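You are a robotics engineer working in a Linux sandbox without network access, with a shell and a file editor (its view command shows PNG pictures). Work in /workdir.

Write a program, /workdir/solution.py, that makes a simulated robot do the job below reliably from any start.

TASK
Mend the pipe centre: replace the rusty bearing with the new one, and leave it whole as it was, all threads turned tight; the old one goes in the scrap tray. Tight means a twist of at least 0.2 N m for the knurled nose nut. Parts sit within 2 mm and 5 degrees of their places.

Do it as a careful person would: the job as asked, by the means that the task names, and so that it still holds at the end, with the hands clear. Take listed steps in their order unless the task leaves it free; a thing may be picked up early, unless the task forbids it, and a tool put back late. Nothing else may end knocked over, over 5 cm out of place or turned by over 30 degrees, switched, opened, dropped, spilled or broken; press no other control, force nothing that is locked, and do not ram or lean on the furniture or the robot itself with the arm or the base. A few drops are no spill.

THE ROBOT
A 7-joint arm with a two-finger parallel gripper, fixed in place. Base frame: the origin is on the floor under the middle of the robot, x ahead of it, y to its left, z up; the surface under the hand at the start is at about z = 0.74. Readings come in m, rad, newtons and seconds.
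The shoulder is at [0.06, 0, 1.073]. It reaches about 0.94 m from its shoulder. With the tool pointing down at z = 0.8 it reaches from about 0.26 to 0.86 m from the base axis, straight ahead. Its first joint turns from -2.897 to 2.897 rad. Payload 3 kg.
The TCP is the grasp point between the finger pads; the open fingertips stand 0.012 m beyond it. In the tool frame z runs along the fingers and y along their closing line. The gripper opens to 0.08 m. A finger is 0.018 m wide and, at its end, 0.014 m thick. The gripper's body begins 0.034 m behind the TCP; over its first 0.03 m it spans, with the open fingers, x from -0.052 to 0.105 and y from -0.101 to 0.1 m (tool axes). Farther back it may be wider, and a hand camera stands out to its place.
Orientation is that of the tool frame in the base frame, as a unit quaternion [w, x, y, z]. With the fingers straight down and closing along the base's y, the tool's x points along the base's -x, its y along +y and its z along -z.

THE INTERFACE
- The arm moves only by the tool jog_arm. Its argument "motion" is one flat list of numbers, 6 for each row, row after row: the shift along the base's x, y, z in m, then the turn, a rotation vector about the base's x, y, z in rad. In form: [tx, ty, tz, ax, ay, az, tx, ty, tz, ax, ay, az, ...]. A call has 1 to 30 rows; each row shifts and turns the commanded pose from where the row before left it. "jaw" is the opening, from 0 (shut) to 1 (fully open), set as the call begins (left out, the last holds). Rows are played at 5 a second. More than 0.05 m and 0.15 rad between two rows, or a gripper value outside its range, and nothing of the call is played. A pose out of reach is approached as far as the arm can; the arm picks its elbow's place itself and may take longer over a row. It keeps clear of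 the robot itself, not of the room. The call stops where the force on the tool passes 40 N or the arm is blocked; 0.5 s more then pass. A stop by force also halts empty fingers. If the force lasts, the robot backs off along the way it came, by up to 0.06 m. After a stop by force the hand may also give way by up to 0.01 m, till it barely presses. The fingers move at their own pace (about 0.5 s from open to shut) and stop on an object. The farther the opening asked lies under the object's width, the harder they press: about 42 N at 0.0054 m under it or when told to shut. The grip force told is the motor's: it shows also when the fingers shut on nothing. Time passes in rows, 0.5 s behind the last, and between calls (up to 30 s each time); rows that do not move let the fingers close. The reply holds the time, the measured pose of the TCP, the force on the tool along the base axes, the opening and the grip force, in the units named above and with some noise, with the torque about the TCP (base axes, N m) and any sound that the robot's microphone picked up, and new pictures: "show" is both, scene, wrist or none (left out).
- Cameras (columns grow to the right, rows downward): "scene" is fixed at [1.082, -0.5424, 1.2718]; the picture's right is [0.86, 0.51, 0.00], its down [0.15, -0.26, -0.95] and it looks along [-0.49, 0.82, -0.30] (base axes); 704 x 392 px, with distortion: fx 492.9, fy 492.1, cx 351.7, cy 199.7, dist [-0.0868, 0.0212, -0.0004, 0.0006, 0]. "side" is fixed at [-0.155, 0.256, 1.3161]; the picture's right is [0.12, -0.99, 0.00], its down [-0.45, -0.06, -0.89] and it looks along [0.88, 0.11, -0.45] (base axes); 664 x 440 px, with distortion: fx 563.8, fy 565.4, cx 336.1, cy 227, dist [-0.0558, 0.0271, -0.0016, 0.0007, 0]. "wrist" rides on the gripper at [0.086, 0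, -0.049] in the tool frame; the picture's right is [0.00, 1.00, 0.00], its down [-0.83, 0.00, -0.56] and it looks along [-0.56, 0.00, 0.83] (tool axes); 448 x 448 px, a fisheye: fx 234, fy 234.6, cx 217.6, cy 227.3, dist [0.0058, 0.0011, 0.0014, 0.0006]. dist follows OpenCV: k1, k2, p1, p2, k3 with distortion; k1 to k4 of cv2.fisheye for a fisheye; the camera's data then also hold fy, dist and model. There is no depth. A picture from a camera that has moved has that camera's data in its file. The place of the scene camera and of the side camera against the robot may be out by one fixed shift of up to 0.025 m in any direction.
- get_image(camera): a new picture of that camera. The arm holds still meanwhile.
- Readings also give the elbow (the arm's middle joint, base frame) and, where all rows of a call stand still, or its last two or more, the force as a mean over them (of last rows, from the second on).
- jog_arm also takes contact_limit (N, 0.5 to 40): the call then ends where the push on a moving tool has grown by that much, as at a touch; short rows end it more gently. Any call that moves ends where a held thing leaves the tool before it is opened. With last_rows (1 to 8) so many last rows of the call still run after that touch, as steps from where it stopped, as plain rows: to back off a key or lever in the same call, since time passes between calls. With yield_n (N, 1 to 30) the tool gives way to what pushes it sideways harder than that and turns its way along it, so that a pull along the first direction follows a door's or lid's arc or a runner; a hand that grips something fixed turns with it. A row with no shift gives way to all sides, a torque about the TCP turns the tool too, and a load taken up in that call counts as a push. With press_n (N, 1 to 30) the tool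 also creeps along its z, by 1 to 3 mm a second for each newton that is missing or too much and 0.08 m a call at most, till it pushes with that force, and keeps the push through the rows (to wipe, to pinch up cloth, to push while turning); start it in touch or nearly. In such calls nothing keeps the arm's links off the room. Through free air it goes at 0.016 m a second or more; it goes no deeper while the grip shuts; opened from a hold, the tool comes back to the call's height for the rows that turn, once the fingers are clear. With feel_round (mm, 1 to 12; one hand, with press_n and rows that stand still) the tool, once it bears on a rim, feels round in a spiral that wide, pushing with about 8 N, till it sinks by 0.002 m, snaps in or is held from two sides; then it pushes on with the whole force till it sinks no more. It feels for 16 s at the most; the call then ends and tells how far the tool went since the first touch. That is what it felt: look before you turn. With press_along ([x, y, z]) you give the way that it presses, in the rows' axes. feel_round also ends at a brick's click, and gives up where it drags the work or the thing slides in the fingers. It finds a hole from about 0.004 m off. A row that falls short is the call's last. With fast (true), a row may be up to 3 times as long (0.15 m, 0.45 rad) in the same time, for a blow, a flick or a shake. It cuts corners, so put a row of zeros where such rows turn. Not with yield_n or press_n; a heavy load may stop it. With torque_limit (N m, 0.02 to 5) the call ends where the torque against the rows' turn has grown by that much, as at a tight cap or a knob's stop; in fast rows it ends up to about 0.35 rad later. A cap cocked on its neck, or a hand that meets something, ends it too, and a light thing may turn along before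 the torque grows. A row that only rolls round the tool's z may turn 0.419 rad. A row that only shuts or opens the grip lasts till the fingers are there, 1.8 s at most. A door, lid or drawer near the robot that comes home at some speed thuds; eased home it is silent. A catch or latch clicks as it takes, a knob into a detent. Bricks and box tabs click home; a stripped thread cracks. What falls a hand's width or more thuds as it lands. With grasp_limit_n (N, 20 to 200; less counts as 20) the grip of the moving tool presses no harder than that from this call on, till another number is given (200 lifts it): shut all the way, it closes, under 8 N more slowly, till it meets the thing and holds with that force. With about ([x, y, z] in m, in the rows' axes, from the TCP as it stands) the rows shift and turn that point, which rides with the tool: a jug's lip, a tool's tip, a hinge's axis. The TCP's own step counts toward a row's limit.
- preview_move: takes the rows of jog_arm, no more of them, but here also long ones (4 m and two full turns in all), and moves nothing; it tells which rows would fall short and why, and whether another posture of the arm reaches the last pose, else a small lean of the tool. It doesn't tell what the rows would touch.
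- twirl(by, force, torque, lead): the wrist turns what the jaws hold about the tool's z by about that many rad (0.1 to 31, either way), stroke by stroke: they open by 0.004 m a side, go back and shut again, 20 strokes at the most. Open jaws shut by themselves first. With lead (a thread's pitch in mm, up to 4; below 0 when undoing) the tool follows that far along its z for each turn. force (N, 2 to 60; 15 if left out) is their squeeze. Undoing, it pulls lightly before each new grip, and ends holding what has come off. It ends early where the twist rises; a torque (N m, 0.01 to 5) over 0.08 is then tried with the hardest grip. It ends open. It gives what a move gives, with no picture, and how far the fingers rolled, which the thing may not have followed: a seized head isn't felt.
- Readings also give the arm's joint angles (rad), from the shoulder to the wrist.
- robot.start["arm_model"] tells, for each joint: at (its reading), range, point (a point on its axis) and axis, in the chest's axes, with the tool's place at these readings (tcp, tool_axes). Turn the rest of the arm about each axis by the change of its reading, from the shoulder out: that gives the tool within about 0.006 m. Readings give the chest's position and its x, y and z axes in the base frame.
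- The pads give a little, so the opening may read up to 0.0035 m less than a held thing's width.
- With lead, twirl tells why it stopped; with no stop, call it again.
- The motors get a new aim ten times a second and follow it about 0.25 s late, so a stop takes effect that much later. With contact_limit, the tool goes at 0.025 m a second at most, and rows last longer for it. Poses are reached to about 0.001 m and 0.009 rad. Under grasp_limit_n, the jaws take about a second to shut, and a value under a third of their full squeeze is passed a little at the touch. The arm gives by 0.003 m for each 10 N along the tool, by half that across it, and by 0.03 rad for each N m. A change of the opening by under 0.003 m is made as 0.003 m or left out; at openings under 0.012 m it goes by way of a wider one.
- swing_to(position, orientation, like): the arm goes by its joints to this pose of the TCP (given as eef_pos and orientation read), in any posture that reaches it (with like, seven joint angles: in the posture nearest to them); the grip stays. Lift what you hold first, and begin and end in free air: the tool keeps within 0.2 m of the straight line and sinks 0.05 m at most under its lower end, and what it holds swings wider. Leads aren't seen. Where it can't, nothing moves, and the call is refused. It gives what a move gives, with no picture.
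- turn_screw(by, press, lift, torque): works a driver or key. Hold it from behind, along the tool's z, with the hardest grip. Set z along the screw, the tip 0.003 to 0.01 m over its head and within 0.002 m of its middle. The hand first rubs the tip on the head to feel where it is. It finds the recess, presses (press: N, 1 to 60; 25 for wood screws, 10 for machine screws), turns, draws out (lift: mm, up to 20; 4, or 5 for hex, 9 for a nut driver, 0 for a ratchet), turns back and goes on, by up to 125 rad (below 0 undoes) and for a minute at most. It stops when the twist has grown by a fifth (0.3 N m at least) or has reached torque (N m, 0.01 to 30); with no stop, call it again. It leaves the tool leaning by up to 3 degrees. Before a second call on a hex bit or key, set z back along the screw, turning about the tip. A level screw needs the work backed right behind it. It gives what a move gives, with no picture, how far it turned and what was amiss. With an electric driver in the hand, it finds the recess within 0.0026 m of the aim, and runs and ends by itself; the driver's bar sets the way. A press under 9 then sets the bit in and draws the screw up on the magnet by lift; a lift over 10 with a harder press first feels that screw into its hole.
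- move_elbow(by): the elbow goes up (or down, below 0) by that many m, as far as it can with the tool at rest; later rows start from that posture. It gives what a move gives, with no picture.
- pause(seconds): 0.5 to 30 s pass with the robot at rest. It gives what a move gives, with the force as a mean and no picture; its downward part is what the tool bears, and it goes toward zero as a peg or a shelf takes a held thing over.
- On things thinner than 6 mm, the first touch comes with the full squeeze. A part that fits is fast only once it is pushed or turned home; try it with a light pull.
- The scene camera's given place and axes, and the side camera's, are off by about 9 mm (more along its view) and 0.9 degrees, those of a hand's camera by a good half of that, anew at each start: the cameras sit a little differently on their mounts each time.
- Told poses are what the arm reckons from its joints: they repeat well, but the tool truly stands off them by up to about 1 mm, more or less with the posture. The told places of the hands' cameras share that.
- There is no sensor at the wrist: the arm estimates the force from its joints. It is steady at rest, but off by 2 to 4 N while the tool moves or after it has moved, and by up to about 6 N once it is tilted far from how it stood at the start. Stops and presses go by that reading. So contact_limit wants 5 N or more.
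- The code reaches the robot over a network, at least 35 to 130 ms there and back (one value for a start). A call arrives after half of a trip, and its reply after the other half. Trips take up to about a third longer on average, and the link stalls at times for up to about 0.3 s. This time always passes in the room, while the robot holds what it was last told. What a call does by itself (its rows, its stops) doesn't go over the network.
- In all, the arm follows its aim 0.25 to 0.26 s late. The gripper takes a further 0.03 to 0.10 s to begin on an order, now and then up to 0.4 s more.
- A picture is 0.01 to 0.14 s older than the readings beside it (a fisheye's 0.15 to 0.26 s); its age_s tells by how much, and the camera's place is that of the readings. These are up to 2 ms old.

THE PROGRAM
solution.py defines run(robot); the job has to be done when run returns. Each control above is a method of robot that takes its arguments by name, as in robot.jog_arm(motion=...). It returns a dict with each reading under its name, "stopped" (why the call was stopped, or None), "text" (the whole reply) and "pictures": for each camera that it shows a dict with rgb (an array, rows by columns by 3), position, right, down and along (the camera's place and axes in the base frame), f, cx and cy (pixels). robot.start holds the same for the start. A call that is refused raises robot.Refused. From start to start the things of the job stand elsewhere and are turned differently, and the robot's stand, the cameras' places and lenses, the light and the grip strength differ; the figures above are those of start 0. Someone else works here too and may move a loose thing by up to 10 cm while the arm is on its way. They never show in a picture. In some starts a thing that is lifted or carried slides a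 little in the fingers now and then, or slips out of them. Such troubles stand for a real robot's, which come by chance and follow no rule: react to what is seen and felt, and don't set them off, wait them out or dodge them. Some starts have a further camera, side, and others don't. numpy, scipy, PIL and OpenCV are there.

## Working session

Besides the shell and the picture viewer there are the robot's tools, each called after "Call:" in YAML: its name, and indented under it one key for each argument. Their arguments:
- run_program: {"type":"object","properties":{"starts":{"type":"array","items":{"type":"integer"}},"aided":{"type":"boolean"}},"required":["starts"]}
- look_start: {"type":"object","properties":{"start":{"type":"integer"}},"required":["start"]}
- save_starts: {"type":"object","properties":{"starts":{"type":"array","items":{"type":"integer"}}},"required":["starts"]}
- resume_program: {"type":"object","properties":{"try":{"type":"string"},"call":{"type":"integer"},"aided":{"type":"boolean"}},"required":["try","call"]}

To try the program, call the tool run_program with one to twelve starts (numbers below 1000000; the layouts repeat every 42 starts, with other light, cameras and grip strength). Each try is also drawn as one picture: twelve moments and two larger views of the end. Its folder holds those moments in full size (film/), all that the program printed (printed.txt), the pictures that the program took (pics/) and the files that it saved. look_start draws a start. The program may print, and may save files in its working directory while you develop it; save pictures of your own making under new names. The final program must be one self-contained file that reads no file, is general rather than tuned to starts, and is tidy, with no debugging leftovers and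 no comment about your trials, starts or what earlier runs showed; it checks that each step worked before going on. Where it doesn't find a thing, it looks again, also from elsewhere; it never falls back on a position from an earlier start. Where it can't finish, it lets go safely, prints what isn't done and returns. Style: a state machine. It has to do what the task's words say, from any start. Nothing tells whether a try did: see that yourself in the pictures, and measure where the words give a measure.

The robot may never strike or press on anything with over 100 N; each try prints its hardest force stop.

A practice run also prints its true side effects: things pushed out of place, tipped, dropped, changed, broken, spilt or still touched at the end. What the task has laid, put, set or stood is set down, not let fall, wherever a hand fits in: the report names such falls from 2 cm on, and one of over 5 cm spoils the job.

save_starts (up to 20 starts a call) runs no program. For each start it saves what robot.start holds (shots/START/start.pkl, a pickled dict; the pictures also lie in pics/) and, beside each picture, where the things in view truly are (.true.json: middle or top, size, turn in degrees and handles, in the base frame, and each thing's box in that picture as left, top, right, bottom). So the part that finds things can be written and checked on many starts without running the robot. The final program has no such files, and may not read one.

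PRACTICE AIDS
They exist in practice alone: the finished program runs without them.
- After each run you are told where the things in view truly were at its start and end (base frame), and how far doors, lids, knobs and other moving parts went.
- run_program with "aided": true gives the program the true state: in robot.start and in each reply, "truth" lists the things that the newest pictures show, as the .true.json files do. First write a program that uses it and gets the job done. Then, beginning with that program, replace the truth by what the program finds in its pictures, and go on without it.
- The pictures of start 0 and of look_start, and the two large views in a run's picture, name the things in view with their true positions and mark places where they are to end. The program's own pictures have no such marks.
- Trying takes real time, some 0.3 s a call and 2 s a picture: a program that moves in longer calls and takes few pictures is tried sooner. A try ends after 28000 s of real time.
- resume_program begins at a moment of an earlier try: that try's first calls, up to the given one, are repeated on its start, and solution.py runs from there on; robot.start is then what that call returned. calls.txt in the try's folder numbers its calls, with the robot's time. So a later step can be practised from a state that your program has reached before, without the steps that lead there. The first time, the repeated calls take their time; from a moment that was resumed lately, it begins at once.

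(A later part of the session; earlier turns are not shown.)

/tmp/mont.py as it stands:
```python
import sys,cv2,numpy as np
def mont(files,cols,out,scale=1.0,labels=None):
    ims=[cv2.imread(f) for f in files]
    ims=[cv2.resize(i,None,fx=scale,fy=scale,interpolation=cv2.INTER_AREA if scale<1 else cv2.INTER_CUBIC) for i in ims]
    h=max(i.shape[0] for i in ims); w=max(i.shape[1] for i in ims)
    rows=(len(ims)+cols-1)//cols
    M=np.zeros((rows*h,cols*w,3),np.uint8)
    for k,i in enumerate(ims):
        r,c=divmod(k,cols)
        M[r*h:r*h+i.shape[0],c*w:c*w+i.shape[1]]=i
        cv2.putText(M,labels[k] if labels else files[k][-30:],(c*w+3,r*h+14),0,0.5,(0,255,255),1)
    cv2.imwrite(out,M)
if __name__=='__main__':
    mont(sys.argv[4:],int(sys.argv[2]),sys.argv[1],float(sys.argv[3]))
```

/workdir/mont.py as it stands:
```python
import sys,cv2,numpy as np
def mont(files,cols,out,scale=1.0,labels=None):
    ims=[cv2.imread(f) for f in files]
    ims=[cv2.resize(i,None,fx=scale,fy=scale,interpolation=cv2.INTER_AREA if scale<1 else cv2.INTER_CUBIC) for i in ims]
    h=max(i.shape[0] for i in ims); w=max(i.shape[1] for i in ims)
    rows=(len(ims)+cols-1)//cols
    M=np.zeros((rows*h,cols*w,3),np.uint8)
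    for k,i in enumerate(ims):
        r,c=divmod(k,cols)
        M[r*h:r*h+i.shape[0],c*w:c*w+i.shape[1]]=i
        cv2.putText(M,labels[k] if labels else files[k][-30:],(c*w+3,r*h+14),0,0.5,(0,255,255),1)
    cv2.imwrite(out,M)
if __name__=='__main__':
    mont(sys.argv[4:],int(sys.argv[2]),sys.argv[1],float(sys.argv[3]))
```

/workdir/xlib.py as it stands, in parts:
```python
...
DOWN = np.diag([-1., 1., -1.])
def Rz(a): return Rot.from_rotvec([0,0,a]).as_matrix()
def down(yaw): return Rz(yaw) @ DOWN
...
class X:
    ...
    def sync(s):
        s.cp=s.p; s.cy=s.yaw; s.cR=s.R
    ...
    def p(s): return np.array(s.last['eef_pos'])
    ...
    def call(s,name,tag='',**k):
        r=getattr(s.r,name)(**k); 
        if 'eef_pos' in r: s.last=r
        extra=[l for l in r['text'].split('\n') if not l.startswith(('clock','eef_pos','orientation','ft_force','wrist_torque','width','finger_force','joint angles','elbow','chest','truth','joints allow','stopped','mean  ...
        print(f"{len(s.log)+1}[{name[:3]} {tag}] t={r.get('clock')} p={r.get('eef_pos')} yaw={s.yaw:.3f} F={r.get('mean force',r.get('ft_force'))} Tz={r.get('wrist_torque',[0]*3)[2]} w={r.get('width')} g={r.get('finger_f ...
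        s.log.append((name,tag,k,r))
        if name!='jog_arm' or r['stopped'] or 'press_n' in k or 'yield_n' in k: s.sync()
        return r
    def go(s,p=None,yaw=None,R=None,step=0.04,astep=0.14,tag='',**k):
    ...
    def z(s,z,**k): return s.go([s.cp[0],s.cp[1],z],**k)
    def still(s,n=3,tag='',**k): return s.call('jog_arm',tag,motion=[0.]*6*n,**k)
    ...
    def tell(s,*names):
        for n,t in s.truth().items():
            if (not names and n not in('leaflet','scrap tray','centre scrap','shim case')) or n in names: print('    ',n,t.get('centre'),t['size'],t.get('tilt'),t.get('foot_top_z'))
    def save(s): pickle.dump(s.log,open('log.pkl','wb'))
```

```bash
cd /workdir && sed -i "s/'stopped','mean force'))/'stopped','mean force','stops so far'))/" xlib.py; grep -v '^  ' runs/007_start19/printed.txt | sed 's/stops so far.*//' | cut -c1-200 | head -25;  python3 mont.py pics/m.png 4 1.1 $(ls runs/007_start19/pics/*_wrist.png | tail -n +2| head -16)
```

```text
1[jog ] t=239.3 p=[0.6393, 0.0993, 0.8078] yaw=-0.004 F=[0.5, 0.9, -0.3] Tz=0.11 w=0.0796 g=0.1  
2[jog grip] t=241.1 p=[0.6394, 0.0996, 0.8078] yaw=-0.004 F=[0.3, 1.05, 0.02] Tz=0.08 w=0.058 g=42.7  
3[jog lift] t=244.0 p=[0.6394, 0.0996, 0.8302] yaw=-0.004 F=[-0.5, 0.6, -5.0] Tz=-0.11 w=0.058 g=43.1  
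4[jog up] t=246.2 p=[0.6392, 0.0993, 0.9003] yaw=-0.004 F=[0.1, 0.9, -5.5] Tz=-0.09 w=0.058 g=43.2  
5[jog over] t=248.1 p=[0.4989, 0.279, 0.9] yaw=0.002 F=[0.2, -0.4, -2.5] Tz=0.04 w=0.058 g=43.0  
6[jog down] t=249.5 p=[0.4992, 0.2792, 0.7724] yaw=0.004 F=[0.1, 0.8, -3.1] Tz=-0.01 w=0.058 g=43.3  
7[jog touch] t=251.5 p=[0.4999, 0.2789, 0.7661] yaw=0.004 F=[-0.5, 0.3, -2.4] Tz=-0.13 w=0.058 g=42.7 stopped in row 6: the force on the tool changed by as much as was asked; the commanded pose now li
8[jog open] t=252.9 p=[0.4999, 0.2789, 0.7661] yaw=0.004 F=[-0.25, 0.57, 0.06] Tz=-0.09 w=0.0778 g=0.1  
9[jog up] t=253.9 p=[0.4992, 0.2788, 0.8107] yaw=0.002 F=[-0.5, 0.9, 0.1] Tz=-0.09 w=0.0778 g=0.1  
10[jog up] t=255.2 p=[0.499, 0.2782, 0.9] yaw=0.002 F=[-0.3, 0.7, -0.2] Tz=0.05 w=0.0778 g=0.1  
11[jog ] t=257.0 p=[0.6393, 0.1007, 0.8703] yaw=0.006 F=[-0.9, 1.7, 0.7] Tz=-0.14 w=0.0558 g=0.1  
12[jog small] t=259.6 p=[0.639, 0.1012, 0.822] yaw=0.002 F=[-0.4, -0.2, 1.5] Tz=0.0 w=0.0558 g=0.1  
13[jog grip] t=261.4 p=[0.6394, 0.0995, 0.8222] yaw=0.000 F=[-0.89, -2.18, 1.66] Tz=-0.05 w=0.031 g=42.6  
14[jog lift] t=263.1 p=[0.6394, 0.0995, 0.8222] yaw=0.000 F=[2.7, -2.0, -7.0] Tz=-0.05 w=0.031 g=42.9  
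15[jog lift] t=265.3 p=[0.6394, 0.101, 0.8402] yaw=0.002 F=[-0.9, 0.1, -1.5] Tz=-0.15 w=0.031 g=43.1  
16[jog up] t=267.4 p=[0.6388, 0.1008, 0.9006] yaw=0.000 F=[-1.0, 0.8, -0.3] Tz=-0.08 w=0.031 g=42.5  
17[jog over] t=269.0 p=[0.4992, 0.0803, 0.9003] yaw=0.002 F=[0.5, 0.8, 0.0] Tz=-0.07 w=0.031 g=42.7  
18[jog down] t=270.4 p=[0.4992, 0.0796, 0.7604] yaw=-0.002 F=[0.1, 0.0, 1.9] Tz=0.04 w=0.031 g=43.0  
19[jog touch] t=272.2 p=[0.4994, 0.0809, 0.7543] yaw=0.000 F=[-0.5, 0.3, 1.3] Tz=0.0 w=0.031 g=42.7 stopped in row 6: the force on the tool changed by as much as was asked; the commanded pose now lies
20[jog open] t=273.6 p=[0.4994, 0.0809, 0.7543] yaw=0.000 F=[-0.44, 0.31, 1.24] Tz=-0.01 w=0.0508 g=0.1  
21[jog up] t=274.7 p=[0.4989, 0.0808, 0.7992] yaw=0.000 F=[-0.2, 0.7, 0.8] Tz=-0.17 w=0.0508 g=0.1  
22[jog up] t=275.9 p=[0.4991, 0.0801, 0.9001] yaw=0.000 F=[-0.1, 0.2, -0.5] Tz=-0.04 w=0.0508 g=0.0  
23[jog ] t=277.3 p=[0.6401, 0.0994, 0.8701] yaw=0.000 F=[-1.2, 0.0, 0.2] Tz=0.02 w=0.0558 g=0.1  
24[jog spacer] t=280.4 p=[0.6401, 0.0992, 0.8088] yaw=-0.002 F=[-0.2, 0.0, 1.2] Tz=-0.16 w=0.0558 g=0.1  
25[jog grip] t=282.3 p=[0.64, 0.0994, 0.8088] yaw=-0.002 F=[-0.39, -0.1, 1.12] Tz=-0.14 w=0.0248 g=43.5  
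```

View /workdir/pics/m.png

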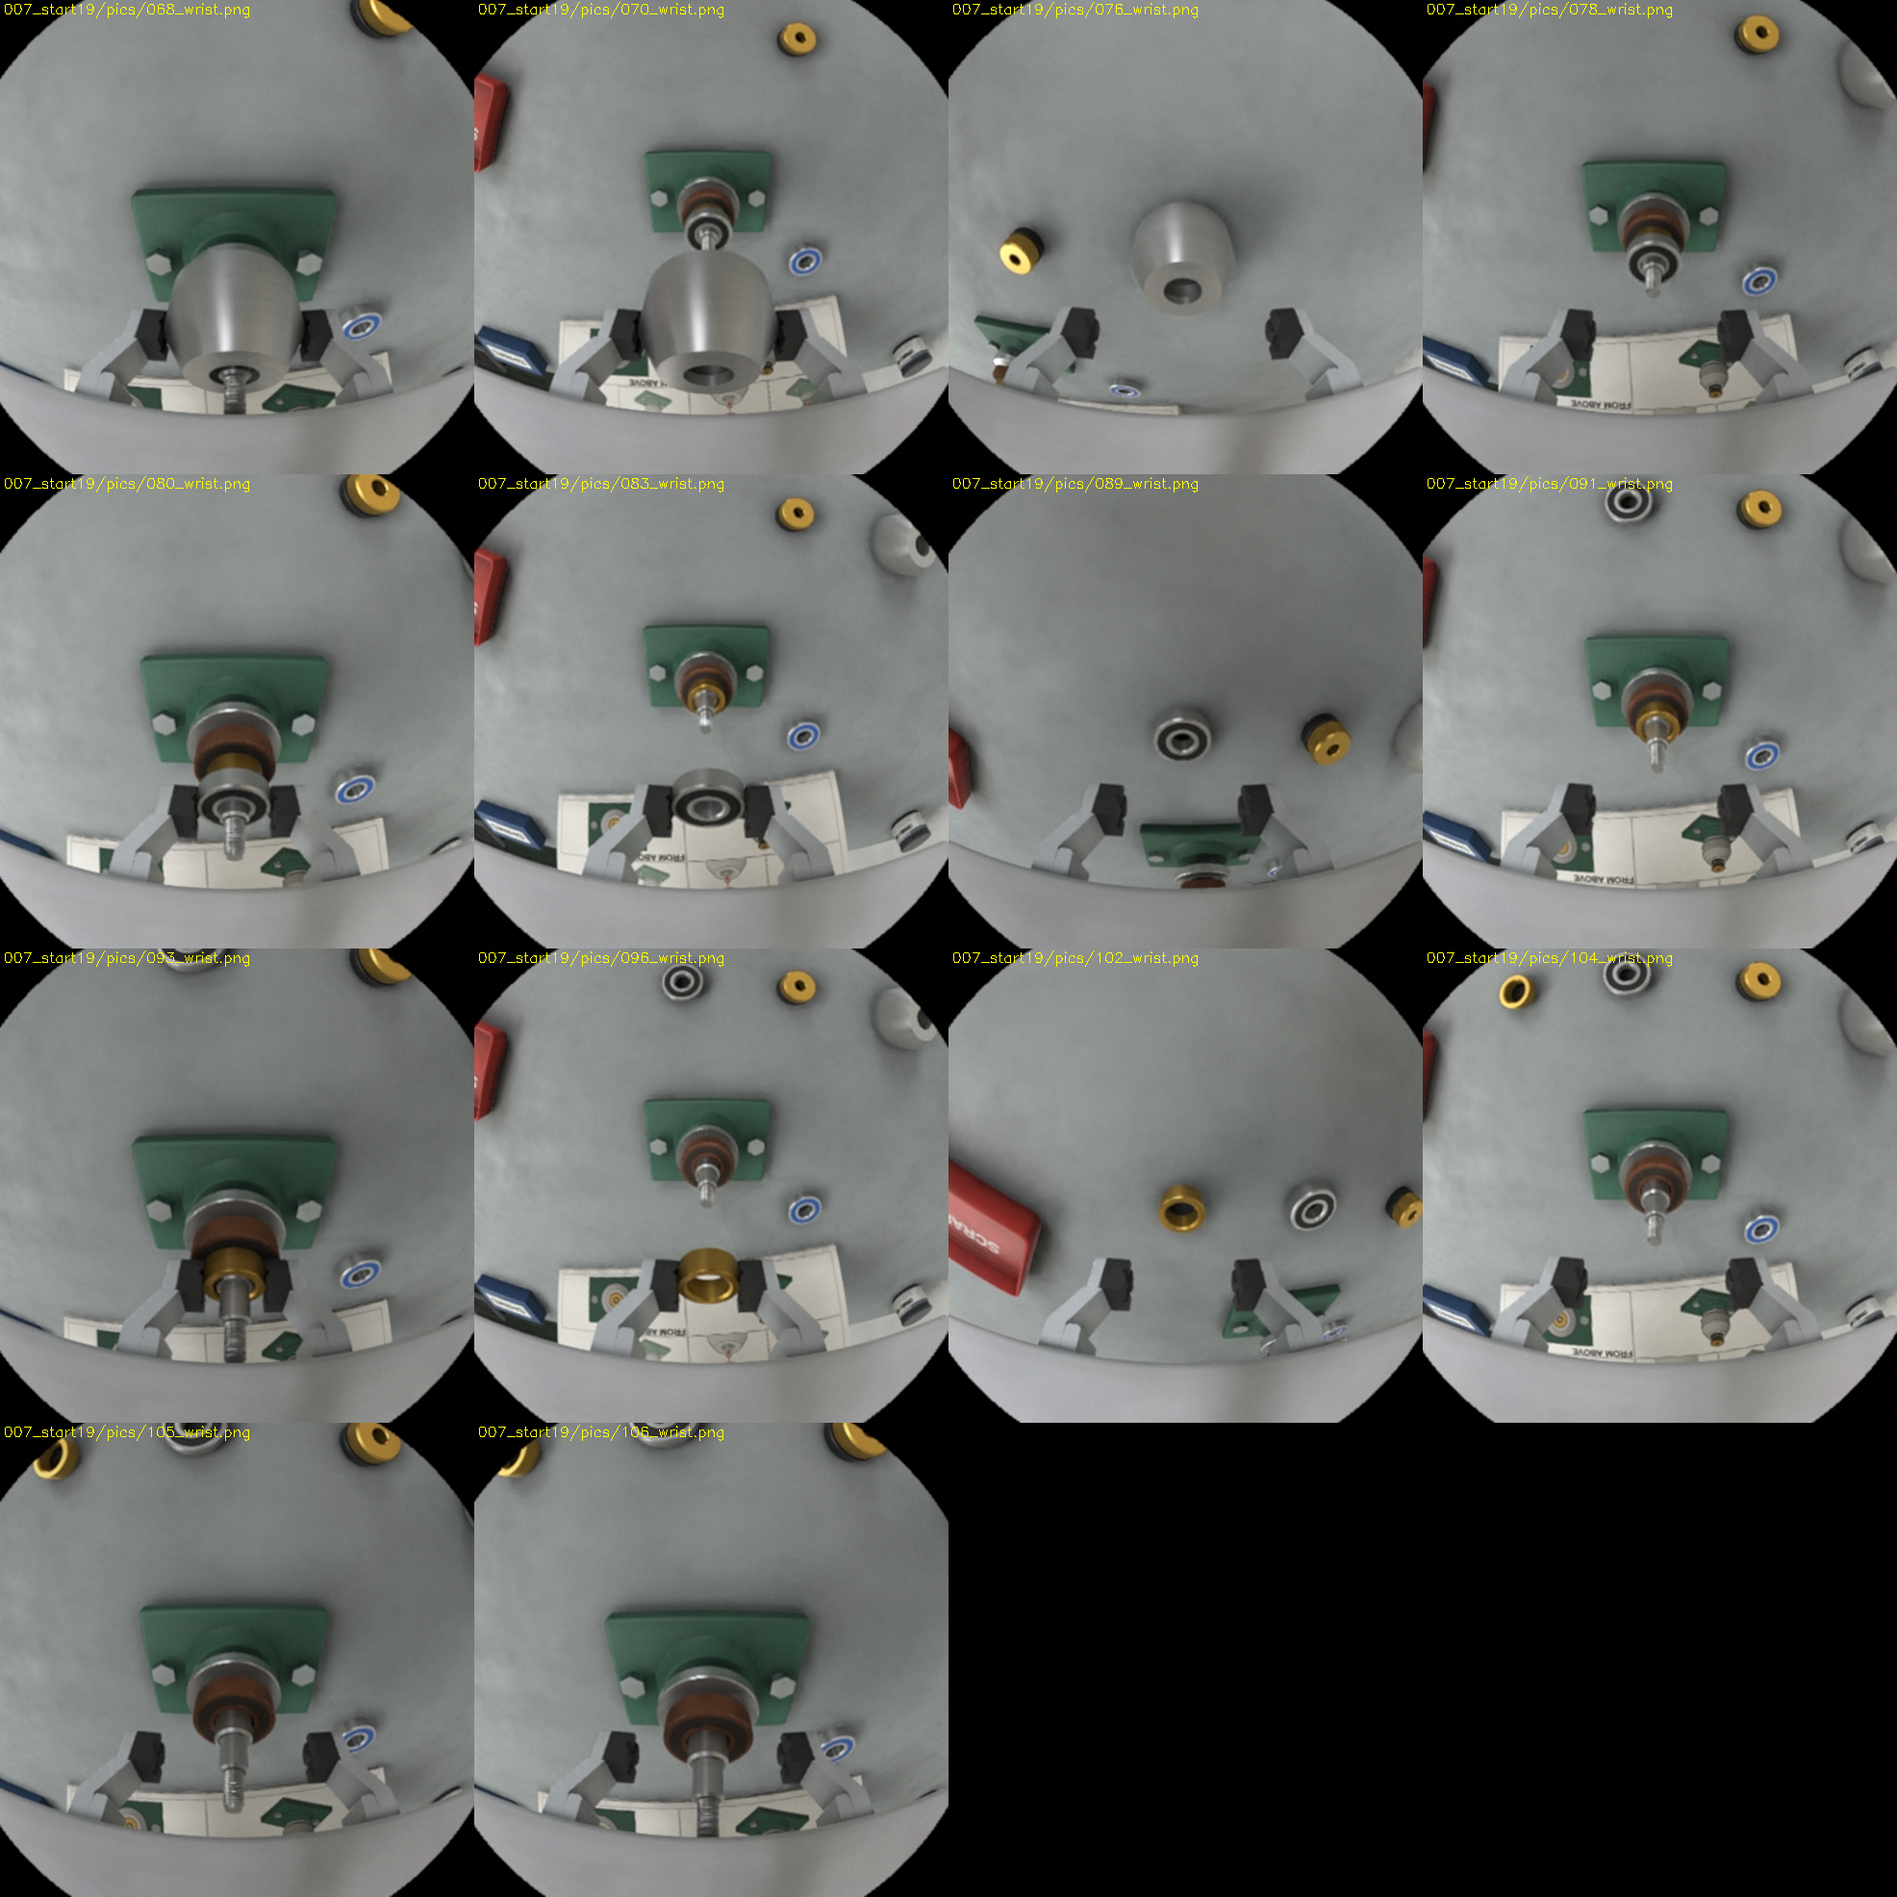

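```bash
cd /workdir && head -2 runs/007_start19/printed.txt | cut -c1-300; python3 - <<'E'
import pickle
L=pickle.load(open('/workdir/runs/006_start19/log.pkl','rb'))
for i in (0,3,14,20): print(i,[l for l in L[i][3]['text'].split('\n') if 'stop' in l or 'sound' in l or 'heard' in l], L[i][3].keys())
E
tail -1 runs/007_start19/calls.txt
cat > exp1.py <<'E'
def tilted(yaw,t): return Rz(yaw)@DOWN@Rot.from_rotvec([0,t,0]).as_matrix()
def run(robot):
    x=X(robot)
    c=np.array([.64,.1])
    try:
        x.z(.88)
        yaw=1.57+.15
        x.go(yaw=yaw,tag='turn',jaw=.7)
        for deg in (15,22,30):
            R=tilted(yaw,np.radians(deg))
            print('tool x',R[:,0],'z',R[:,2])
            grip=np.array([.003,0,.009])
            x.go(np.r_[c,.83]-R@grip,R=R,tag='tilt')
            print(x.last['joint angles'])
            x.go(np.r_[c,.80]-R@grip,R=R,tag='near',step=.01)
            r=x.go(np.r_[c,.789]-R@grip,R=R,tag='down',step=.001,contact_limit=6,show='wrist')
            print('grip point',x.p+x.R@grip)
            if deg<30: x.go(np.r_[c,.83]-R@grip,R=R,tag='up')
        x.still(5,'grip',jaw=0,grasp_limit_n=200,show='both')
        for i in range(8):
            x.z(x.cp[2]+.002,R=R,step=.001,tag='pull')
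        x.z(x.cp[2]+.05,R=R,step=.004,tag='pull',show='both'); x.tell('rusty bearing')
    finally:
        x.save()
E
cat xlib.py exp1.py > solution.py
```

```text
1[jog ] t=239.3 p=[0.6393, 0.0993, 0.8078] yaw=-0.004 F=[0.5, 0.9, -0.3] Tz=0.11 w=0.0796 g=0.1  stops so far: 1, the hardest at 42 N
2[jog grip] t=241.1 p=[0.6394, 0.0996, 0.8078] yaw=-0.004 F=[0.3, 1.05, 0.02] Tz=0.08 w=0.058 g=42.7  stops so far: 1, the hardest at 42 N
0 ['stopped in row 2: the held thing left the tool; the commanded pose is now the measured one'] dict_keys(['stopped', 'text', 'clock', 'eef_pos', 'orientation', 'ft_force', 'wrist_torque', 'width', 'finger_force', 'joint angles', 'elbow', "joints allow a turn about the tool's z of", 'chest position', 'chest axes', 'stopped in row 2', 'truth', 'pictures'])
3 ["stopped in row 6: the force on the tool changed by as much as was asked; the commanded pose now lies on the row's line, as far along as the tool got"] dict_keys(['stopped', 'text', 'clock', 'eef_pos', 'orientation', 'ft_force', 'wrist_torque', 'width', 'finger_force', 'joint angles', 'elbow', "joints allow a turn about the tool's z of", 'chest position', 'chest axes', 'stopped in row 6', 'truth', 'pictures'])
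14 ["stopped in row 6: the force on the tool changed by as much as was asked; the commanded pose now lies on the row's line, as far along as the tool got"] dict_keys(['stopped', 'text', 'clock', 'eef_pos', 'orientation', 'ft_force', 'wrist_torque', 'width', 'finger_force', 'joint angles', 'elbow', "joints allow a turn about the tool's z of", 'chest position', 'chest axes', 'stopped in row 6', 'truth', 'pictures'])
20 ["stopped in row 1: the force on the tool changed by as much as was asked; the commanded pose now lies on the row's line, as far along as the tool got"] dict_keys(['stopped', 'text', 'clock', 'eef_pos', 'orientation', 'ft_force', 'wrist_torque', 'width', 'finger_force', 'joint angles', 'elbow', "joints allow a turn about the tool's z of", 'chest position', 'chest axes', 'stopped in row 1', 'truth', 'pictures'])
90 301.8 s jog_arm
```

Call:
resume_program:
  try: "runs/007_start19"
  call: 90
  aided: true

```text
start 19: the program ran to its end; ended at 338 s after 23 calls; force stops 0; side effects: centre worn is still touched; picture: runs/008_start19/film.png
truly, at the start (base frame, m): new bearing middle [0.718, 0.21, 0.746], turned 135.0 degrees; centre cone middle [0.64, 0.1, 0.802], turned -90.0 degrees; retaining collar middle [0.64, 0.1, 0.828], turned -90.0 degrees; knurled nose nut middle [0.64, 0.1, 0.838], turned -90.0 degrees; centre scrap top [0.517, -0.174, 0.744], turned -124.0 degrees; scrap tray middle [0.517, -0.174, 0.752], turned -124.0 degrees
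truly, at the end (base frame, m): new bearing middle [0.718, 0.21, 0.746], turned 135.0 degrees; bearing spacer middle [0.5, 0.0, 0.746], turned -94.0 degrees; small front bearing middle [0.5, 0.081, 0.745], turned -90.0 degrees; centre cone middle [0.5, 0.279, 0.76], turned -90.0 degrees; retaining collar middle [0.501, 0.17, 0.744], turned -90.0 degrees; knurled nose nut middle [0.5, 0.17, 0.754], turned -42.0 degrees; rusty bearing middle [0.64, 0.1, 0.857], turned -90.0 degrees; centre scrap top [0.517, -0.174, 0.744], turned -124.0 degrees; leaflet middle [0.912, 0.083, 0.873], turned -81.0 degrees; scrap tray middle [0.517, -0.174, 0.752], turned -124.0 degrees
Tz=0.07 w=0.0562 g=0.0 
5[jog down] t=310.8 p=[0.6402, 0.1055, 0.8038] yaw=1.722 F=[0.0, 0.6, 1.7] Tz=0.11 w=0.0562 g=0.1 stopped in row 9: the force on the tool changed by as much as was asked; the commanded pose now lies on the row's line, as far along as the tool got
grip point [0.641  0.1003 0.7959]
6[jog up] t=311.6 p=[0.6384, 0.1052, 0.8375] yaw=1.718 F=[0.9, 1.5, -0.7] Tz=0.09 w=0.0562 g=0.0 
tool x [ 0.1378 -0.9169  0.3746] z [ 0.0557 -0.3704 -0.9272]
7[jog tilt] t=312.5 p=[0.6385, 0.1052, 0.837] yaw=1.717 F=[0.4, 1.5, 0.3] Tz=-0.14 w=0.0562 g=0.0 
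[-0.22, 0.574, 0.508, 1.981, -0.876, 0.902, -0.845]
8[jog near] t=313.7 p=[0.6389, 0.1064, 0.8071] yaw=1.718 F=[-0.4, 1.4, 1.9] Tz=0.09 w=0.0562 g=0.0 
9[jog down] t=316.8 p=[0.6387, 0.1062, 0.7968] yaw=1.718 F=[0.4, 0.5, 1.5] Tz=-0.03 w=0.0562 g=0.1 
grip point [0.6396 0.1001 0.7896]
10[jog up] t=317.8 p=[0.6386, 0.1066, 0.837] yaw=1.717 F=[0.9, 0.8, -0.2] Tz=-0.04 w=0.0562 g=0.0 
tool x [ 0.1287 -0.8564  0.5   ] z [ 0.0743 -0.4944 -0.866 ]
11[jog tilt] t=318.8 p=[0.6386, 0.1069, 0.8365] yaw=1.718 F=[-0.4, 0.2, -0.4] Tz=0.13 w=0.0562 g=0.1 
[-0.119, 0.588, 0.452, 1.946, -0.951, 1.009, -0.764]
12[jog near] t=320.0 p=[0.6386, 0.1072, 0.8066] yaw=1.717 F=[0.8, 1.1, 1.5] Tz=0.16 w=0.0562 g=0.2 
13[jog down] t=323.1 p=[0.6388, 0.1072, 0.7955] yaw=1.717 F=[0.9, -0.5, 1.4] Tz=0.0 w=0.0562 g=0.0 
grip point [0.6398 0.1002 0.7892]
14[jog grip] t=324.9 p=[0.6389, 0.1072, 0.7955] yaw=1.717 F=[0.75, -0.47, 1.45] Tz=0.0 w=0.0389 g=42.8 
15[jog pull] t=326.2 p=[0.6389, 0.1072, 0.7955] yaw=1.717 F=[1.5, 0.9, -5.1] Tz=0.0 w=0.0389 g=42.7 
16[jog pull] t=327.4 p=[0.6389, 0.1072, 0.7956] yaw=1.719 F=[2.2, 2.1, -10.7] Tz=0.03 w=0.0389 g=43.4 
17[jog pull] t=328.6 p=[0.6385, 0.1067, 0.7967] yaw=1.719 F=[2.8, 2.1, -13.7] Tz=0.02 w=0.0389 g=42.9 
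18[jog pull] t=329.9 p=[0.6386, 0.1066, 0.798] yaw=1.719 F=[4.3, 2.8, -15.7] Tz=-0.05 w=0.0389 g=42.7 
19[jog pull] t=331.1 p=[0.6383, 0.1069, 0.8001] yaw=1.720 F=[3.6, 3.6, -16.6] Tz=-0.12 w=0.0389 g=42.8 
20[jog pull] t=332.3 p=[0.6385, 0.1069, 0.8018] yaw=1.720 F=[4.0, 4.3, -17.6] Tz=-0.07 w=0.0389 g=42.9 
21[jog pull] t=333.6 p=[0.6385, 0.1068, 0.8039] yaw=1.720 F=[3.8, 4.5, -17.8] Tz=0.0 w=0.0389 g=42.6 
22[jog pull] t=334.8 p=[0.6383, 0.1067, 0.8065] yaw=1.720 F=[4.5, 4.1, -17.8] Tz=0.08 w=0.0389 g=43.5 
23[jog pull] t=338.1 p=[0.6387, 0.107, 0.8619] yaw=1.715 F=[1.0, 0.8, -1.2] Tz=-0.2 w=0.0389 g=42.9 
     rusty bearing [0.64, 0.1, 0.857] [0.04, 0.04, 0.012] 0 [0.85, 0.863]
```

```bash
cd /workdir && ls . runs
ls runs/008_start19/pics/*.png; python3 - <<'E'
import cv2,glob,numpy as np
w=sorted(glob.glob('/workdir/runs/008_start19/pics/*_wrist.png'))[-3:]
s=sorted(glob.glob('/workdir/runs/008_start19/pics/*_scene.png'))[-2]
ims=[cv2.imread(f) for f in w]
sc=cv2.imread(s)[90:314,280:504]; ims.append(cv2.resize(sc,(448,448)))
cv2.imwrite('/workdir/pics/m.png',np.hstack(ims))
E
```

```text
.:
exp1.py
mont.py
pics
runs
shots
solution.py
start0
xlib.py

runs:
002_start1
004_start19
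005_start19
006_start19
007_start19
008_start19
runs/008_start19/pics/109_wrist.png
runs/008_start19/pics/115_wrist.png
runs/008_start19/pics/119_wrist.png
runs/008_start19/pics/123_wrist.png
runs/008_start19/pics/124_scene.png
runs/008_start19/pics/124_wrist.png
runs/008_start19/pics/133_scene.png
runs/008_start19/pics/133_wrist.png
```

View /workdir/pics/m.png

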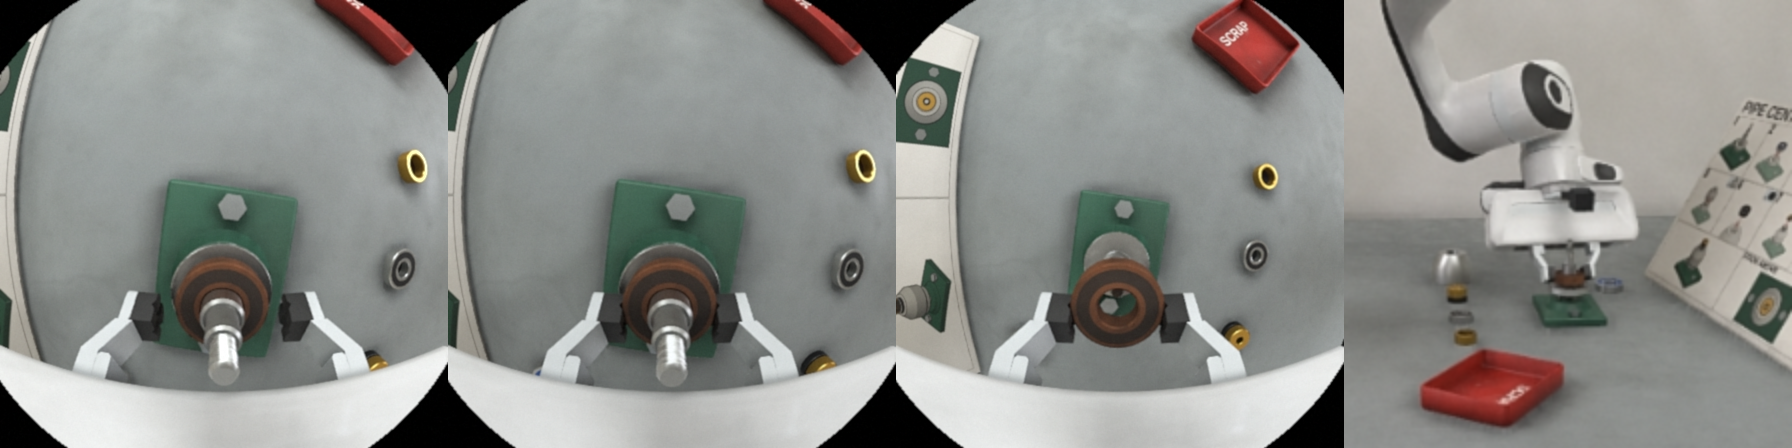

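```bash
cd /workdir && tail -1 runs/008_start19/calls.txt && python3 - <<'E'
s=open('xlib.py').read()
s=s.replace("""        if name!='jog_arm' or r['stopped'] or 'press_n' in k or 'yield_n' in k: s.sync()""","""        if r['stopped'] and "row's line" in r['stopped']: s.cp=np.r_[s.cp[:2],s.p[2]]
        elif name!='jog_arm' or r['stopped'] or 'press_n' in k or 'yield_n' in k: s.sync()""")
s=s.replace("r.get('stopped') or '', *extra","(r.get('stopped') or '')[:60], *extra")
open('xlib.py','w').write(s)
E
cat > exp1.py <<'E'
def tilted(yaw,t): return Rz(yaw)@DOWN@Rot.from_rotvec([0,t,0]).as_matrix()
def run(robot):
    x=X(robot)
    c=np.array([.6397,.0998])
    def pick(xy,z,w):
        x.go([*xy,.89],yaw=0,jaw=min(1,(w+.02)/.08))
        x.z(z+.04,show='wrist')
        x.z(z,step=.01)
        x.still(5,'grip',jaw=0,show='wrist')
        x.z(.89,step=.01)
    def probe(offs,z0,z1):
        for o in offs:
            x.go([*(c+np.array(o)*1e-3),x.cp[2]],tag=f'off {o}')
            x.z(z0,step=.005,contact_limit=8)
            if not x.last['stopped']: x.z(z1,step=.001,contact_limit=8,tag=f'PROBE {o}')
            x.z(z0+.004,step=.004)
    try:
        x.z(.9,R=x.cR)
        x.go(R=down(1.72)); x.sync(); x.go()
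        x.go([.517,-.174,.89],yaw=-.3)
        x.z(.785,step=.02)
        x.z(.755,step=.002,contact_limit=6,show='wrist'); x.tell('rusty bearing')
        x.still(3,jaw=.65,show='wrist'); x.tell('rusty bearing')
        x.z(.89)
        pick([.718,.21],.7585,.04)
        x.go([*c,.89])
        x.z(.862); x.z(.84,step=.004,contact_limit=8)
        probe([(2,0),(1.4,0),(0,1.4),(-1.4,0),(.7,0),(0,0)],.829,.820)
        x.go([*c,x.cp[2]])
        x.z(.809,step=.001,contact_limit=25,show='wrist'); x.tell('new bearing')
        x.z(.808,step=.001,contact_limit=25); x.still(3)
        x.still(3,jaw=.65,show='wrist'); x.tell('new bearing')
        x.z(.82); x.still(3,jaw=.27)
        x.z(.803,step=.001,contact_limit=28,show='wrist',tag='push'); x.tell('new bearing')
        x.z(.87)
    finally:
        x.save()
E
cat xlib.py exp1.py > solution.py
```

```text
113 338.1 s jog_arm
```

Call:
resume_program:
  try: "runs/008_start19"
  call: 113
  aided: true

```text
start 19: the program ran to its end; ended at 420 s after 49 calls; force stops 0; side effects: centre rear is still touched; picture: runs/009_start19/film.png
truly, at the start (base frame, m): new bearing middle [0.718, 0.21, 0.746], turned 135.0 degrees; centre cone middle [0.64, 0.1, 0.802], turned -90.0 degrees; retaining collar middle [0.64, 0.1, 0.828], turned -90.0 degrees; knurled nose nut middle [0.64, 0.1, 0.838], turned -90.0 degrees; centre scrap top [0.517, -0.174, 0.744], turned -124.0 degrees; scrap tray middle [0.517, -0.174, 0.752], turned -124.0 degrees
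truly, at the end (base frame, m): new bearing middle [0.64, 0.101, 0.855], turned 135.0 degrees; bearing spacer middle [0.5, 0.0, 0.746], turned -94.0 degrees; small front bearing middle [0.5, 0.081, 0.745], turned -90.0 degrees; centre cone middle [0.5, 0.279, 0.76], turned -90.0 degrees; retaining collar middle [0.501, 0.17, 0.744], turned -90.0 degrees; knurled nose nut middle [0.5, 0.17, 0.754], turned -42.0 degrees; rusty bearing middle [0.516, -0.173, 0.75], turned 153.0 degrees; centre scrap top [0.517, -0.174, 0.744], turned -124.0 degrees; leaflet middle [0.912, 0.083, 0.873], turned -81.0 degrees; scrap tray middle [0.517, -0.174, 0.752], turned -124.0 degrees
019, 0.833] yaw=0.000 F=[0.6, 0.5, -0.4] Tz=0.0 w=0.0385 g=42.8 
29[jog off (-1.4, 0)] t=385.4 p=[0.6387, 0.0999, 0.833] yaw=0.000 F=[0.6, 1.8, 0.0] Tz=-0.02 w=0.0385 g=42.7 
30[jog ] t=386.3 p=[0.6384, 0.1001, 0.8286] yaw=0.000 F=[-0.2, 2.0, 0.4] Tz=-0.16 w=0.0385 g=43.3 
31[jog PROBE (-1.4, 0)] t=388.9 p=[0.6403, 0.0995, 0.8235] yaw=-0.000 F=[2.0, 0.1, 7.0] Tz=-0.21 w=0.0385 g=43.1 
32[jog ] t=390.4 p=[0.639, 0.0997, 0.8331] yaw=0.000 F=[-1.0, 1.1, -1.5] Tz=-0.06 w=0.0385 g=43.0 
33[jog off (0.7, 0)] t=391.2 p=[0.6408, 0.1, 0.8327] yaw=0.000 F=[-1.9, 1.2, -0.6] Tz=0.04 w=0.0385 g=43.3 
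34[jog ] t=392.0 p=[0.6409, 0.1001, 0.8295] yaw=0.000 F=[-1.9, 1.3, 0.2] Tz=0.17 w=0.0385 g=43.1 
35[jog PROBE (0.7, 0)] t=394.7 p=[0.6411, 0.0996, 0.8229] yaw=0.000 F=[-2.3, -0.3, 5.4] Tz=-0.11 w=0.0385 g=42.9 
36[jog ] t=396.1 p=[0.6408, 0.1004, 0.8333] yaw=0.000 F=[-0.8, 0.0, -1.1] Tz=-0.1 w=0.0385 g=43.0 
37[jog off (0, 0)] t=397.0 p=[0.6396, 0.1003, 0.8331] yaw=0.000 F=[0.1, 0.1, -0.8] Tz=0.08 w=0.0385 g=43.2 
38[jog ] t=397.8 p=[0.6398, 0.1004, 0.829] yaw=0.000 F=[0.0, 1.0, -0.1] Tz=-0.01 w=0.0385 g=42.6 
39[jog PROBE (0, 0)] t=400.4 p=[0.6406, 0.0998, 0.8228] yaw=-0.000 F=[-0.5, 1.2, 5.9] Tz=0.0 w=0.0385 g=43.1 
40[jog ] t=401.9 p=[0.6403, 0.1003, 0.8332] yaw=0.000 F=[-0.6, 0.5, -0.3] Tz=-0.07 w=0.0385 g=42.8 
41[jog ] t=402.7 p=[0.6403, 0.1003, 0.833] yaw=0.000 F=[-0.63, 0.45, -0.36] Tz=-0.08 w=0.0385 g=43.0 
42[jog ] t=408.1 p=[0.6413, 0.0999, 0.8179] yaw=-0.000 F=[-5.2, -1.3, 18.9] Tz=-0.02 w=0.0385 g=43.2 
     new bearing [0.64, 0.1, 0.806] [0.04, 0.04, 0.012] 0 [0.799, 0.812]
43[jog ] t=409.2 p=[0.6413, 0.1001, 0.8173] yaw=-0.000 F=[-5.5, -1.0, 19.6] Tz=-0.04 w=0.0385 g=43.4 
44[jog ] t=410.4 p=[0.6413, 0.1001, 0.8173] yaw=-0.000 F=[-5.5, -0.96, 19.64] Tz=-0.06 w=0.0385 g=42.8 
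45[jog ] t=412.3 p=[0.6413, 0.1, 0.8172] yaw=-0.000 F=[-0.43, 0.21, 1.37] Tz=-0.07 w=0.0526 g=0.1 
     new bearing [0.64, 0.1, 0.805] [0.04, 0.04, 0.012] 0 [0.799, 0.811]
46[jog ] t=413.1 p=[0.64, 0.1, 0.8205] yaw=-0.000 F=[0.3, 0.7, 0.2] Tz=-0.08 w=0.0526 g=0.2 
47[jog ] t=414.6 p=[0.6401, 0.1, 0.8205] yaw=-0.000 F=[0.35, 0.3, 0.21] Tz=-0.09 w=0.0385 g=42.7 
48[jog push] t=418.9 p=[0.6409, 0.1, 0.8147] yaw=0.002 F=[0.3, 0.8, 2.3] Tz=-0.12 w=0.0385 g=42.9 stopped in row 17: the force on the tool changed by as much 
     new bearing [0.64, 0.1, 0.803] [0.04, 0.04, 0.012] 4 [0.795, 0.811]
49[jog ] t=420.0 p=[0.6391, 0.1004, 0.8691] yaw=-0.000 F=[0.6, 1.4, -0.5] Tz=-0.18 w=0.0385 g=42.7
```

```bash
cd /workdir && cut -c1-170 runs/009_start19/printed.txt | head -31 | grep -v 'off '; python3 mont.py pics/m.png 4 1 $(ls runs/009_start19/pics/*_wrist.png | tail -n +2)
```

```text
1[jog ] t=338.9 p=[0.6382, 0.1066, 0.8998] yaw=1.715 F=[0.2, 1.4, -1.0] Tz=0.08 w=0.0389 g=43.2 
2[jog ] t=340.4 p=[0.6388, 0.1069, 0.9005] yaw=1.724 F=[0.2, 0.8, -0.8] Tz=-0.06 w=0.0389 g=43.3 
3[jog ] t=341.2 p=[0.6388, 0.1069, 0.9002] yaw=1.724 F=[0.5, 0.8, -0.6] Tz=-0.05 w=0.0389 g=43.3 
4[jog ] t=344.8 p=[0.517, -0.174, 0.8899] yaw=-0.295 F=[0.4, 1.8, -0.3] Tz=0.01 w=0.0389 g=41.6 
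5[jog ] t=346.7 p=[0.5173, -0.1734, 0.7845] yaw=-0.301 F=[0.0, -0.2, 0.2] Tz=-0.07 w=0.0389 g=41.9 
6[jog ] t=349.3 p=[0.5176, -0.1741, 0.771] yaw=-0.303 F=[-0.1, 0.4, 2.4] Tz=-0.17 w=0.0389 g=41.6 stopped in row 10: the force on the tool changed by as much 
     rusty bearing [0.515, -0.173, 0.758] [0.04, 0.04, 0.012] 26 [0.742, 0.773]
7[jog ] t=350.8 p=[0.5177, -0.1733, 0.771] yaw=-0.303 F=[-0.44, 0.69, 1.82] Tz=-0.16 w=0.0518 g=0.2 
     rusty bearing [0.516, -0.173, 0.75] [0.04, 0.04, 0.012] 0 [0.744, 0.756]
8[jog ] t=352.0 p=[0.5167, -0.1737, 0.8899] yaw=-0.301 F=[-0.1, -0.1, -0.3] Tz=-0.12 w=0.0518 g=0.1 
9[jog ] t=355.0 p=[0.7189, 0.2104, 0.8904] yaw=-0.002 F=[0.2, 0.6, 0.4] Tz=-0.01 w=0.0598 g=0.1 
10[jog ] t=356.3 p=[0.7186, 0.2103, 0.799] yaw=0.002 F=[-1.4, 0.7, 0.2] Tz=-0.01 w=0.0598 g=0.1 
11[jog ] t=357.9 p=[0.7182, 0.2102, 0.7587] yaw=0.002 F=[-1.0, 1.0, 0.5] Tz=0.07 w=0.0598 g=0.0 
12[jog grip] t=359.8 p=[0.7183, 0.21, 0.7585] yaw=0.002 F=[-1.24, 0.89, 0.55] Tz=0.04 w=0.0385 g=43.2 
13[jog ] t=363.2 p=[0.718, 0.2099, 0.8899] yaw=0.000 F=[-0.1, 0.3, -1.3] Tz=-0.02 w=0.0385 g=43.6 
14[jog ] t=364.6 p=[0.6398, 0.1007, 0.8895] yaw=0.002 F=[0.4, 0.0, 0.4] Tz=0.08 w=0.0385 g=43.1 
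15[jog ] t=365.5 p=[0.6399, 0.1005, 0.8624] yaw=0.002 F=[-0.2, 0.8, 0.4] Tz=0.1 w=0.0385 g=43.0 
16[jog ] t=367.3 p=[0.6399, 0.1001, 0.8402] yaw=0.000 F=[-0.8, 0.9, 0.4] Tz=-0.05 w=0.0385 g=42.6 
18[jog ] t=369.4 p=[0.642, 0.1005, 0.8288] yaw=0.002 F=[-0.4, 0.8, 0.1] Tz=-0.25 w=0.0385 g=43.2 
19[jog PROBE (2, 0)] t=372.0 p=[0.6412, 0.0997, 0.8235] yaw=0.002 F=[-1.2, -0.1, 0.2] Tz=0.1 w=0.0385 g=43.9 stopped in row 10: the force on the tool changed by as much 
20[jog ] t=373.2 p=[0.6421, 0.1002, 0.8332] yaw=0.000 F=[-0.4, -0.3, -1.4] Tz=-0.07 w=0.0385 g=43.6 
22[jog ] t=374.9 p=[0.6414, 0.1002, 0.8296] yaw=0.002 F=[-0.6, -0.3, 0.1] Tz=-0.03 w=0.0385 g=43.4 
23[jog PROBE (1.4, 0)] t=377.8 p=[0.6414, 0.0998, 0.8237] yaw=0.002 F=[-0.4, 0.4, 0.7] Tz=0.11 w=0.0385 g=42.8 stopped in row 10: the force on the tool changed by as much
24[jog ] t=379.0 p=[0.6415, 0.1003, 0.8322] yaw=0.000 F=[0.3, 0.4, -1.1] Tz=-0.25 w=0.0385 g=42.9 
26[jog ] t=380.7 p=[0.6398, 0.1015, 0.8285] yaw=0.002 F=[0.0, 0.6, 1.0] Tz=0.08 w=0.0385 g=42.4 
27[jog PROBE (0, 1.4)] t=383.4 p=[0.6408, 0.1008, 0.8244] yaw=0.000 F=[1.2, -1.2, 3.0] Tz=0.01 w=0.0385 g=42.6 stopped in row 10: the force on the tool changed by as much
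28[jog ] t=384.6 p=[0.6397, 0.1019, 0.833] yaw=0.000 F=[0.6, 0.5, -0.4] Tz=0.0 w=0.0385 g=42.8 
```

View /workdir/pics/m.png

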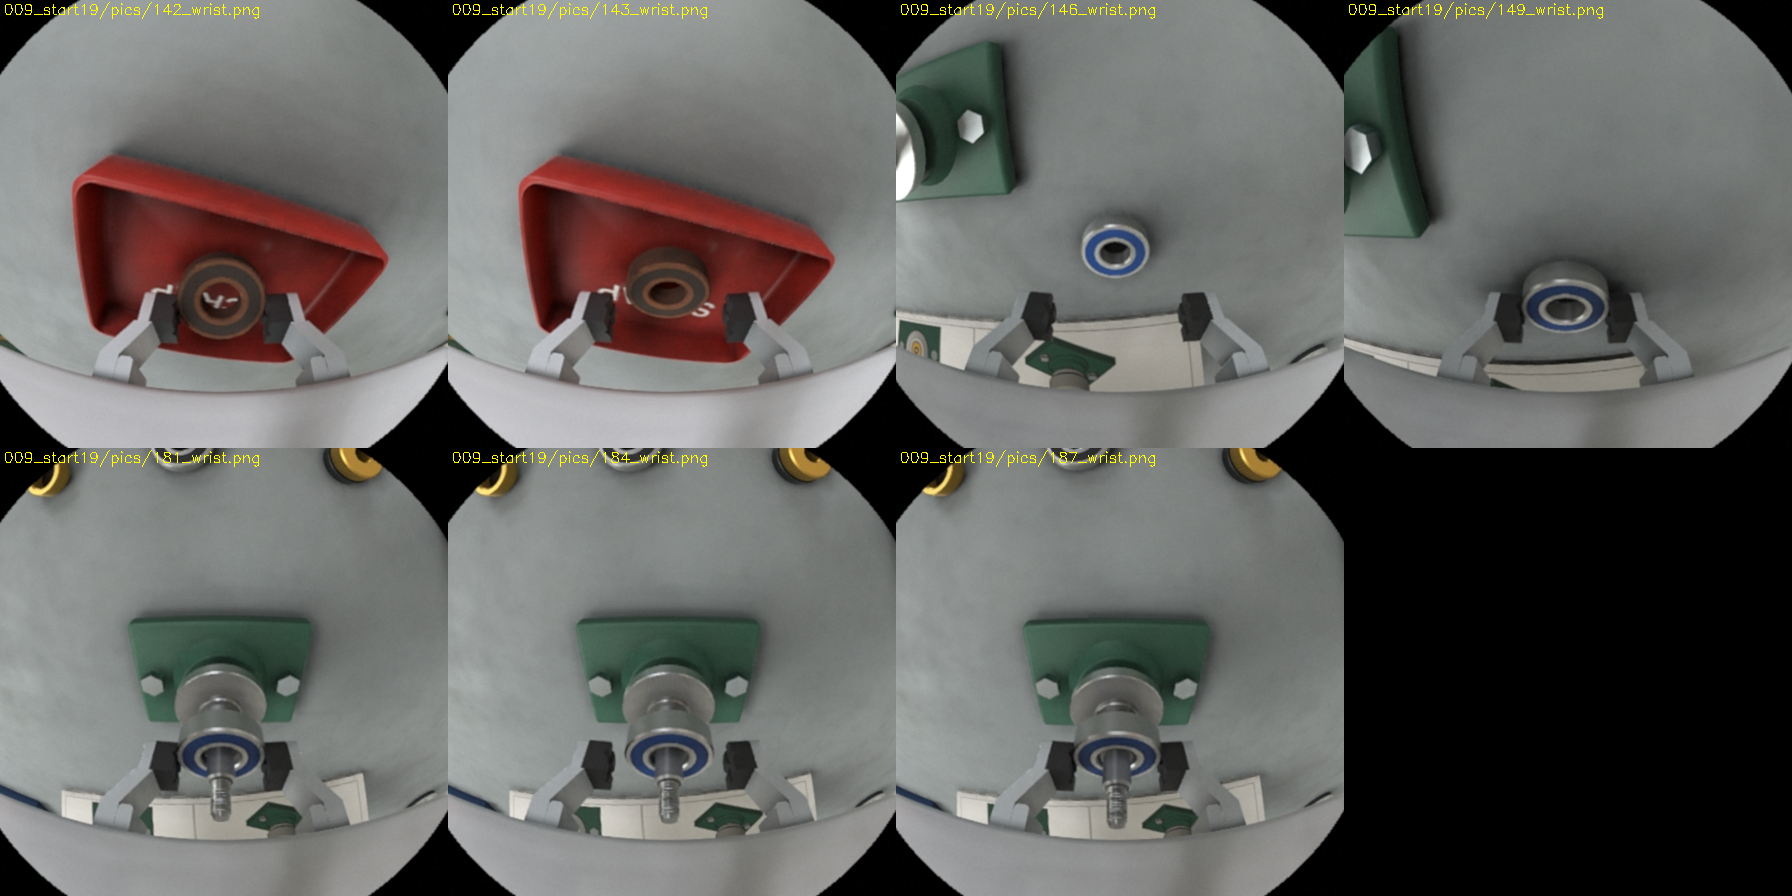

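```bash
cd /workdir && cat > exp1.py <<'E'
def run(robot):
    x=X(robot)
    c=np.array([.6400,.0999])
    def pick(xy,z,w):
        x.z(.89)
        x.go([*xy,.89],yaw=0,jaw=min(1,(w+.02)/.08))
        x.z(z+.04)
        x.z(z,step=.01)
        x.still(5,'grip',jaw=0)
        x.z(.90,step=.01)
        x.go([*c,.90])
    def probe(offs,z0,z1):
        for o in offs:
            x.go([*(c+np.array(o)*1e-3),x.cp[2]],tag=f'off {o}')
            x.z(z0,step=.005,contact_limit=8)
            if not x.last['stopped']: x.z(z1,step=.001,contact_limit=12,tag=f'PROBE {o}')
            x.z(z0+.004,step=.004)
        x.go([*c,x.cp[2]])
    def push(name,n):
        for i in range(n):
            x.z(x.cp[2]-.002,step=.001,tag='push')
            if x.last['ft_force'][2]>30: break
        x.still(3,show='wrist',tag='end'); x.tell(name)
        x.z(x.p[2]+.001)
    try:
        x.go([*c,.83]); x.still(3,jaw=.3)
        x.z(.824,step=.002)
        push('new bearing',16)
        pick([.5,0],.756,.026)
        x.z(.835,step=.005,contact_limit=8)
        probe([(2.5,0),(-1.5,0)],.828,.816)
        x.z(.814,step=.002,contact_limit=8)
        push('bearing spacer',8)
        x.still(3,jaw=.55)
        pick([.5,.081],.754,.032)
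        x.z(.848,step=.004,contact_limit=8)
        probe([(2,0),(-1.5,0),(0,1.5)],.843,.830)
        x.z(.836,step=.002,contact_limit=8)
        push('small front bearing',14)
        x.still(3,jaw=.65)
        pick([.5,.279],.7665,.058)
        x.z(.86,step=.004,contact_limit=8)
        probe([(3,0),(-2,0),(0,2),(1,0)],.845,.812)
        x.z(.812,step=.002,contact_limit=12)
        push('centre cone',6)
        x.still(3,jaw=1)
        x.z(.89,show='wrist'); x.tell()
    finally:
        x.save()
E
cat xlib.py exp1.py > solution.py
```

```text
(no output)
```

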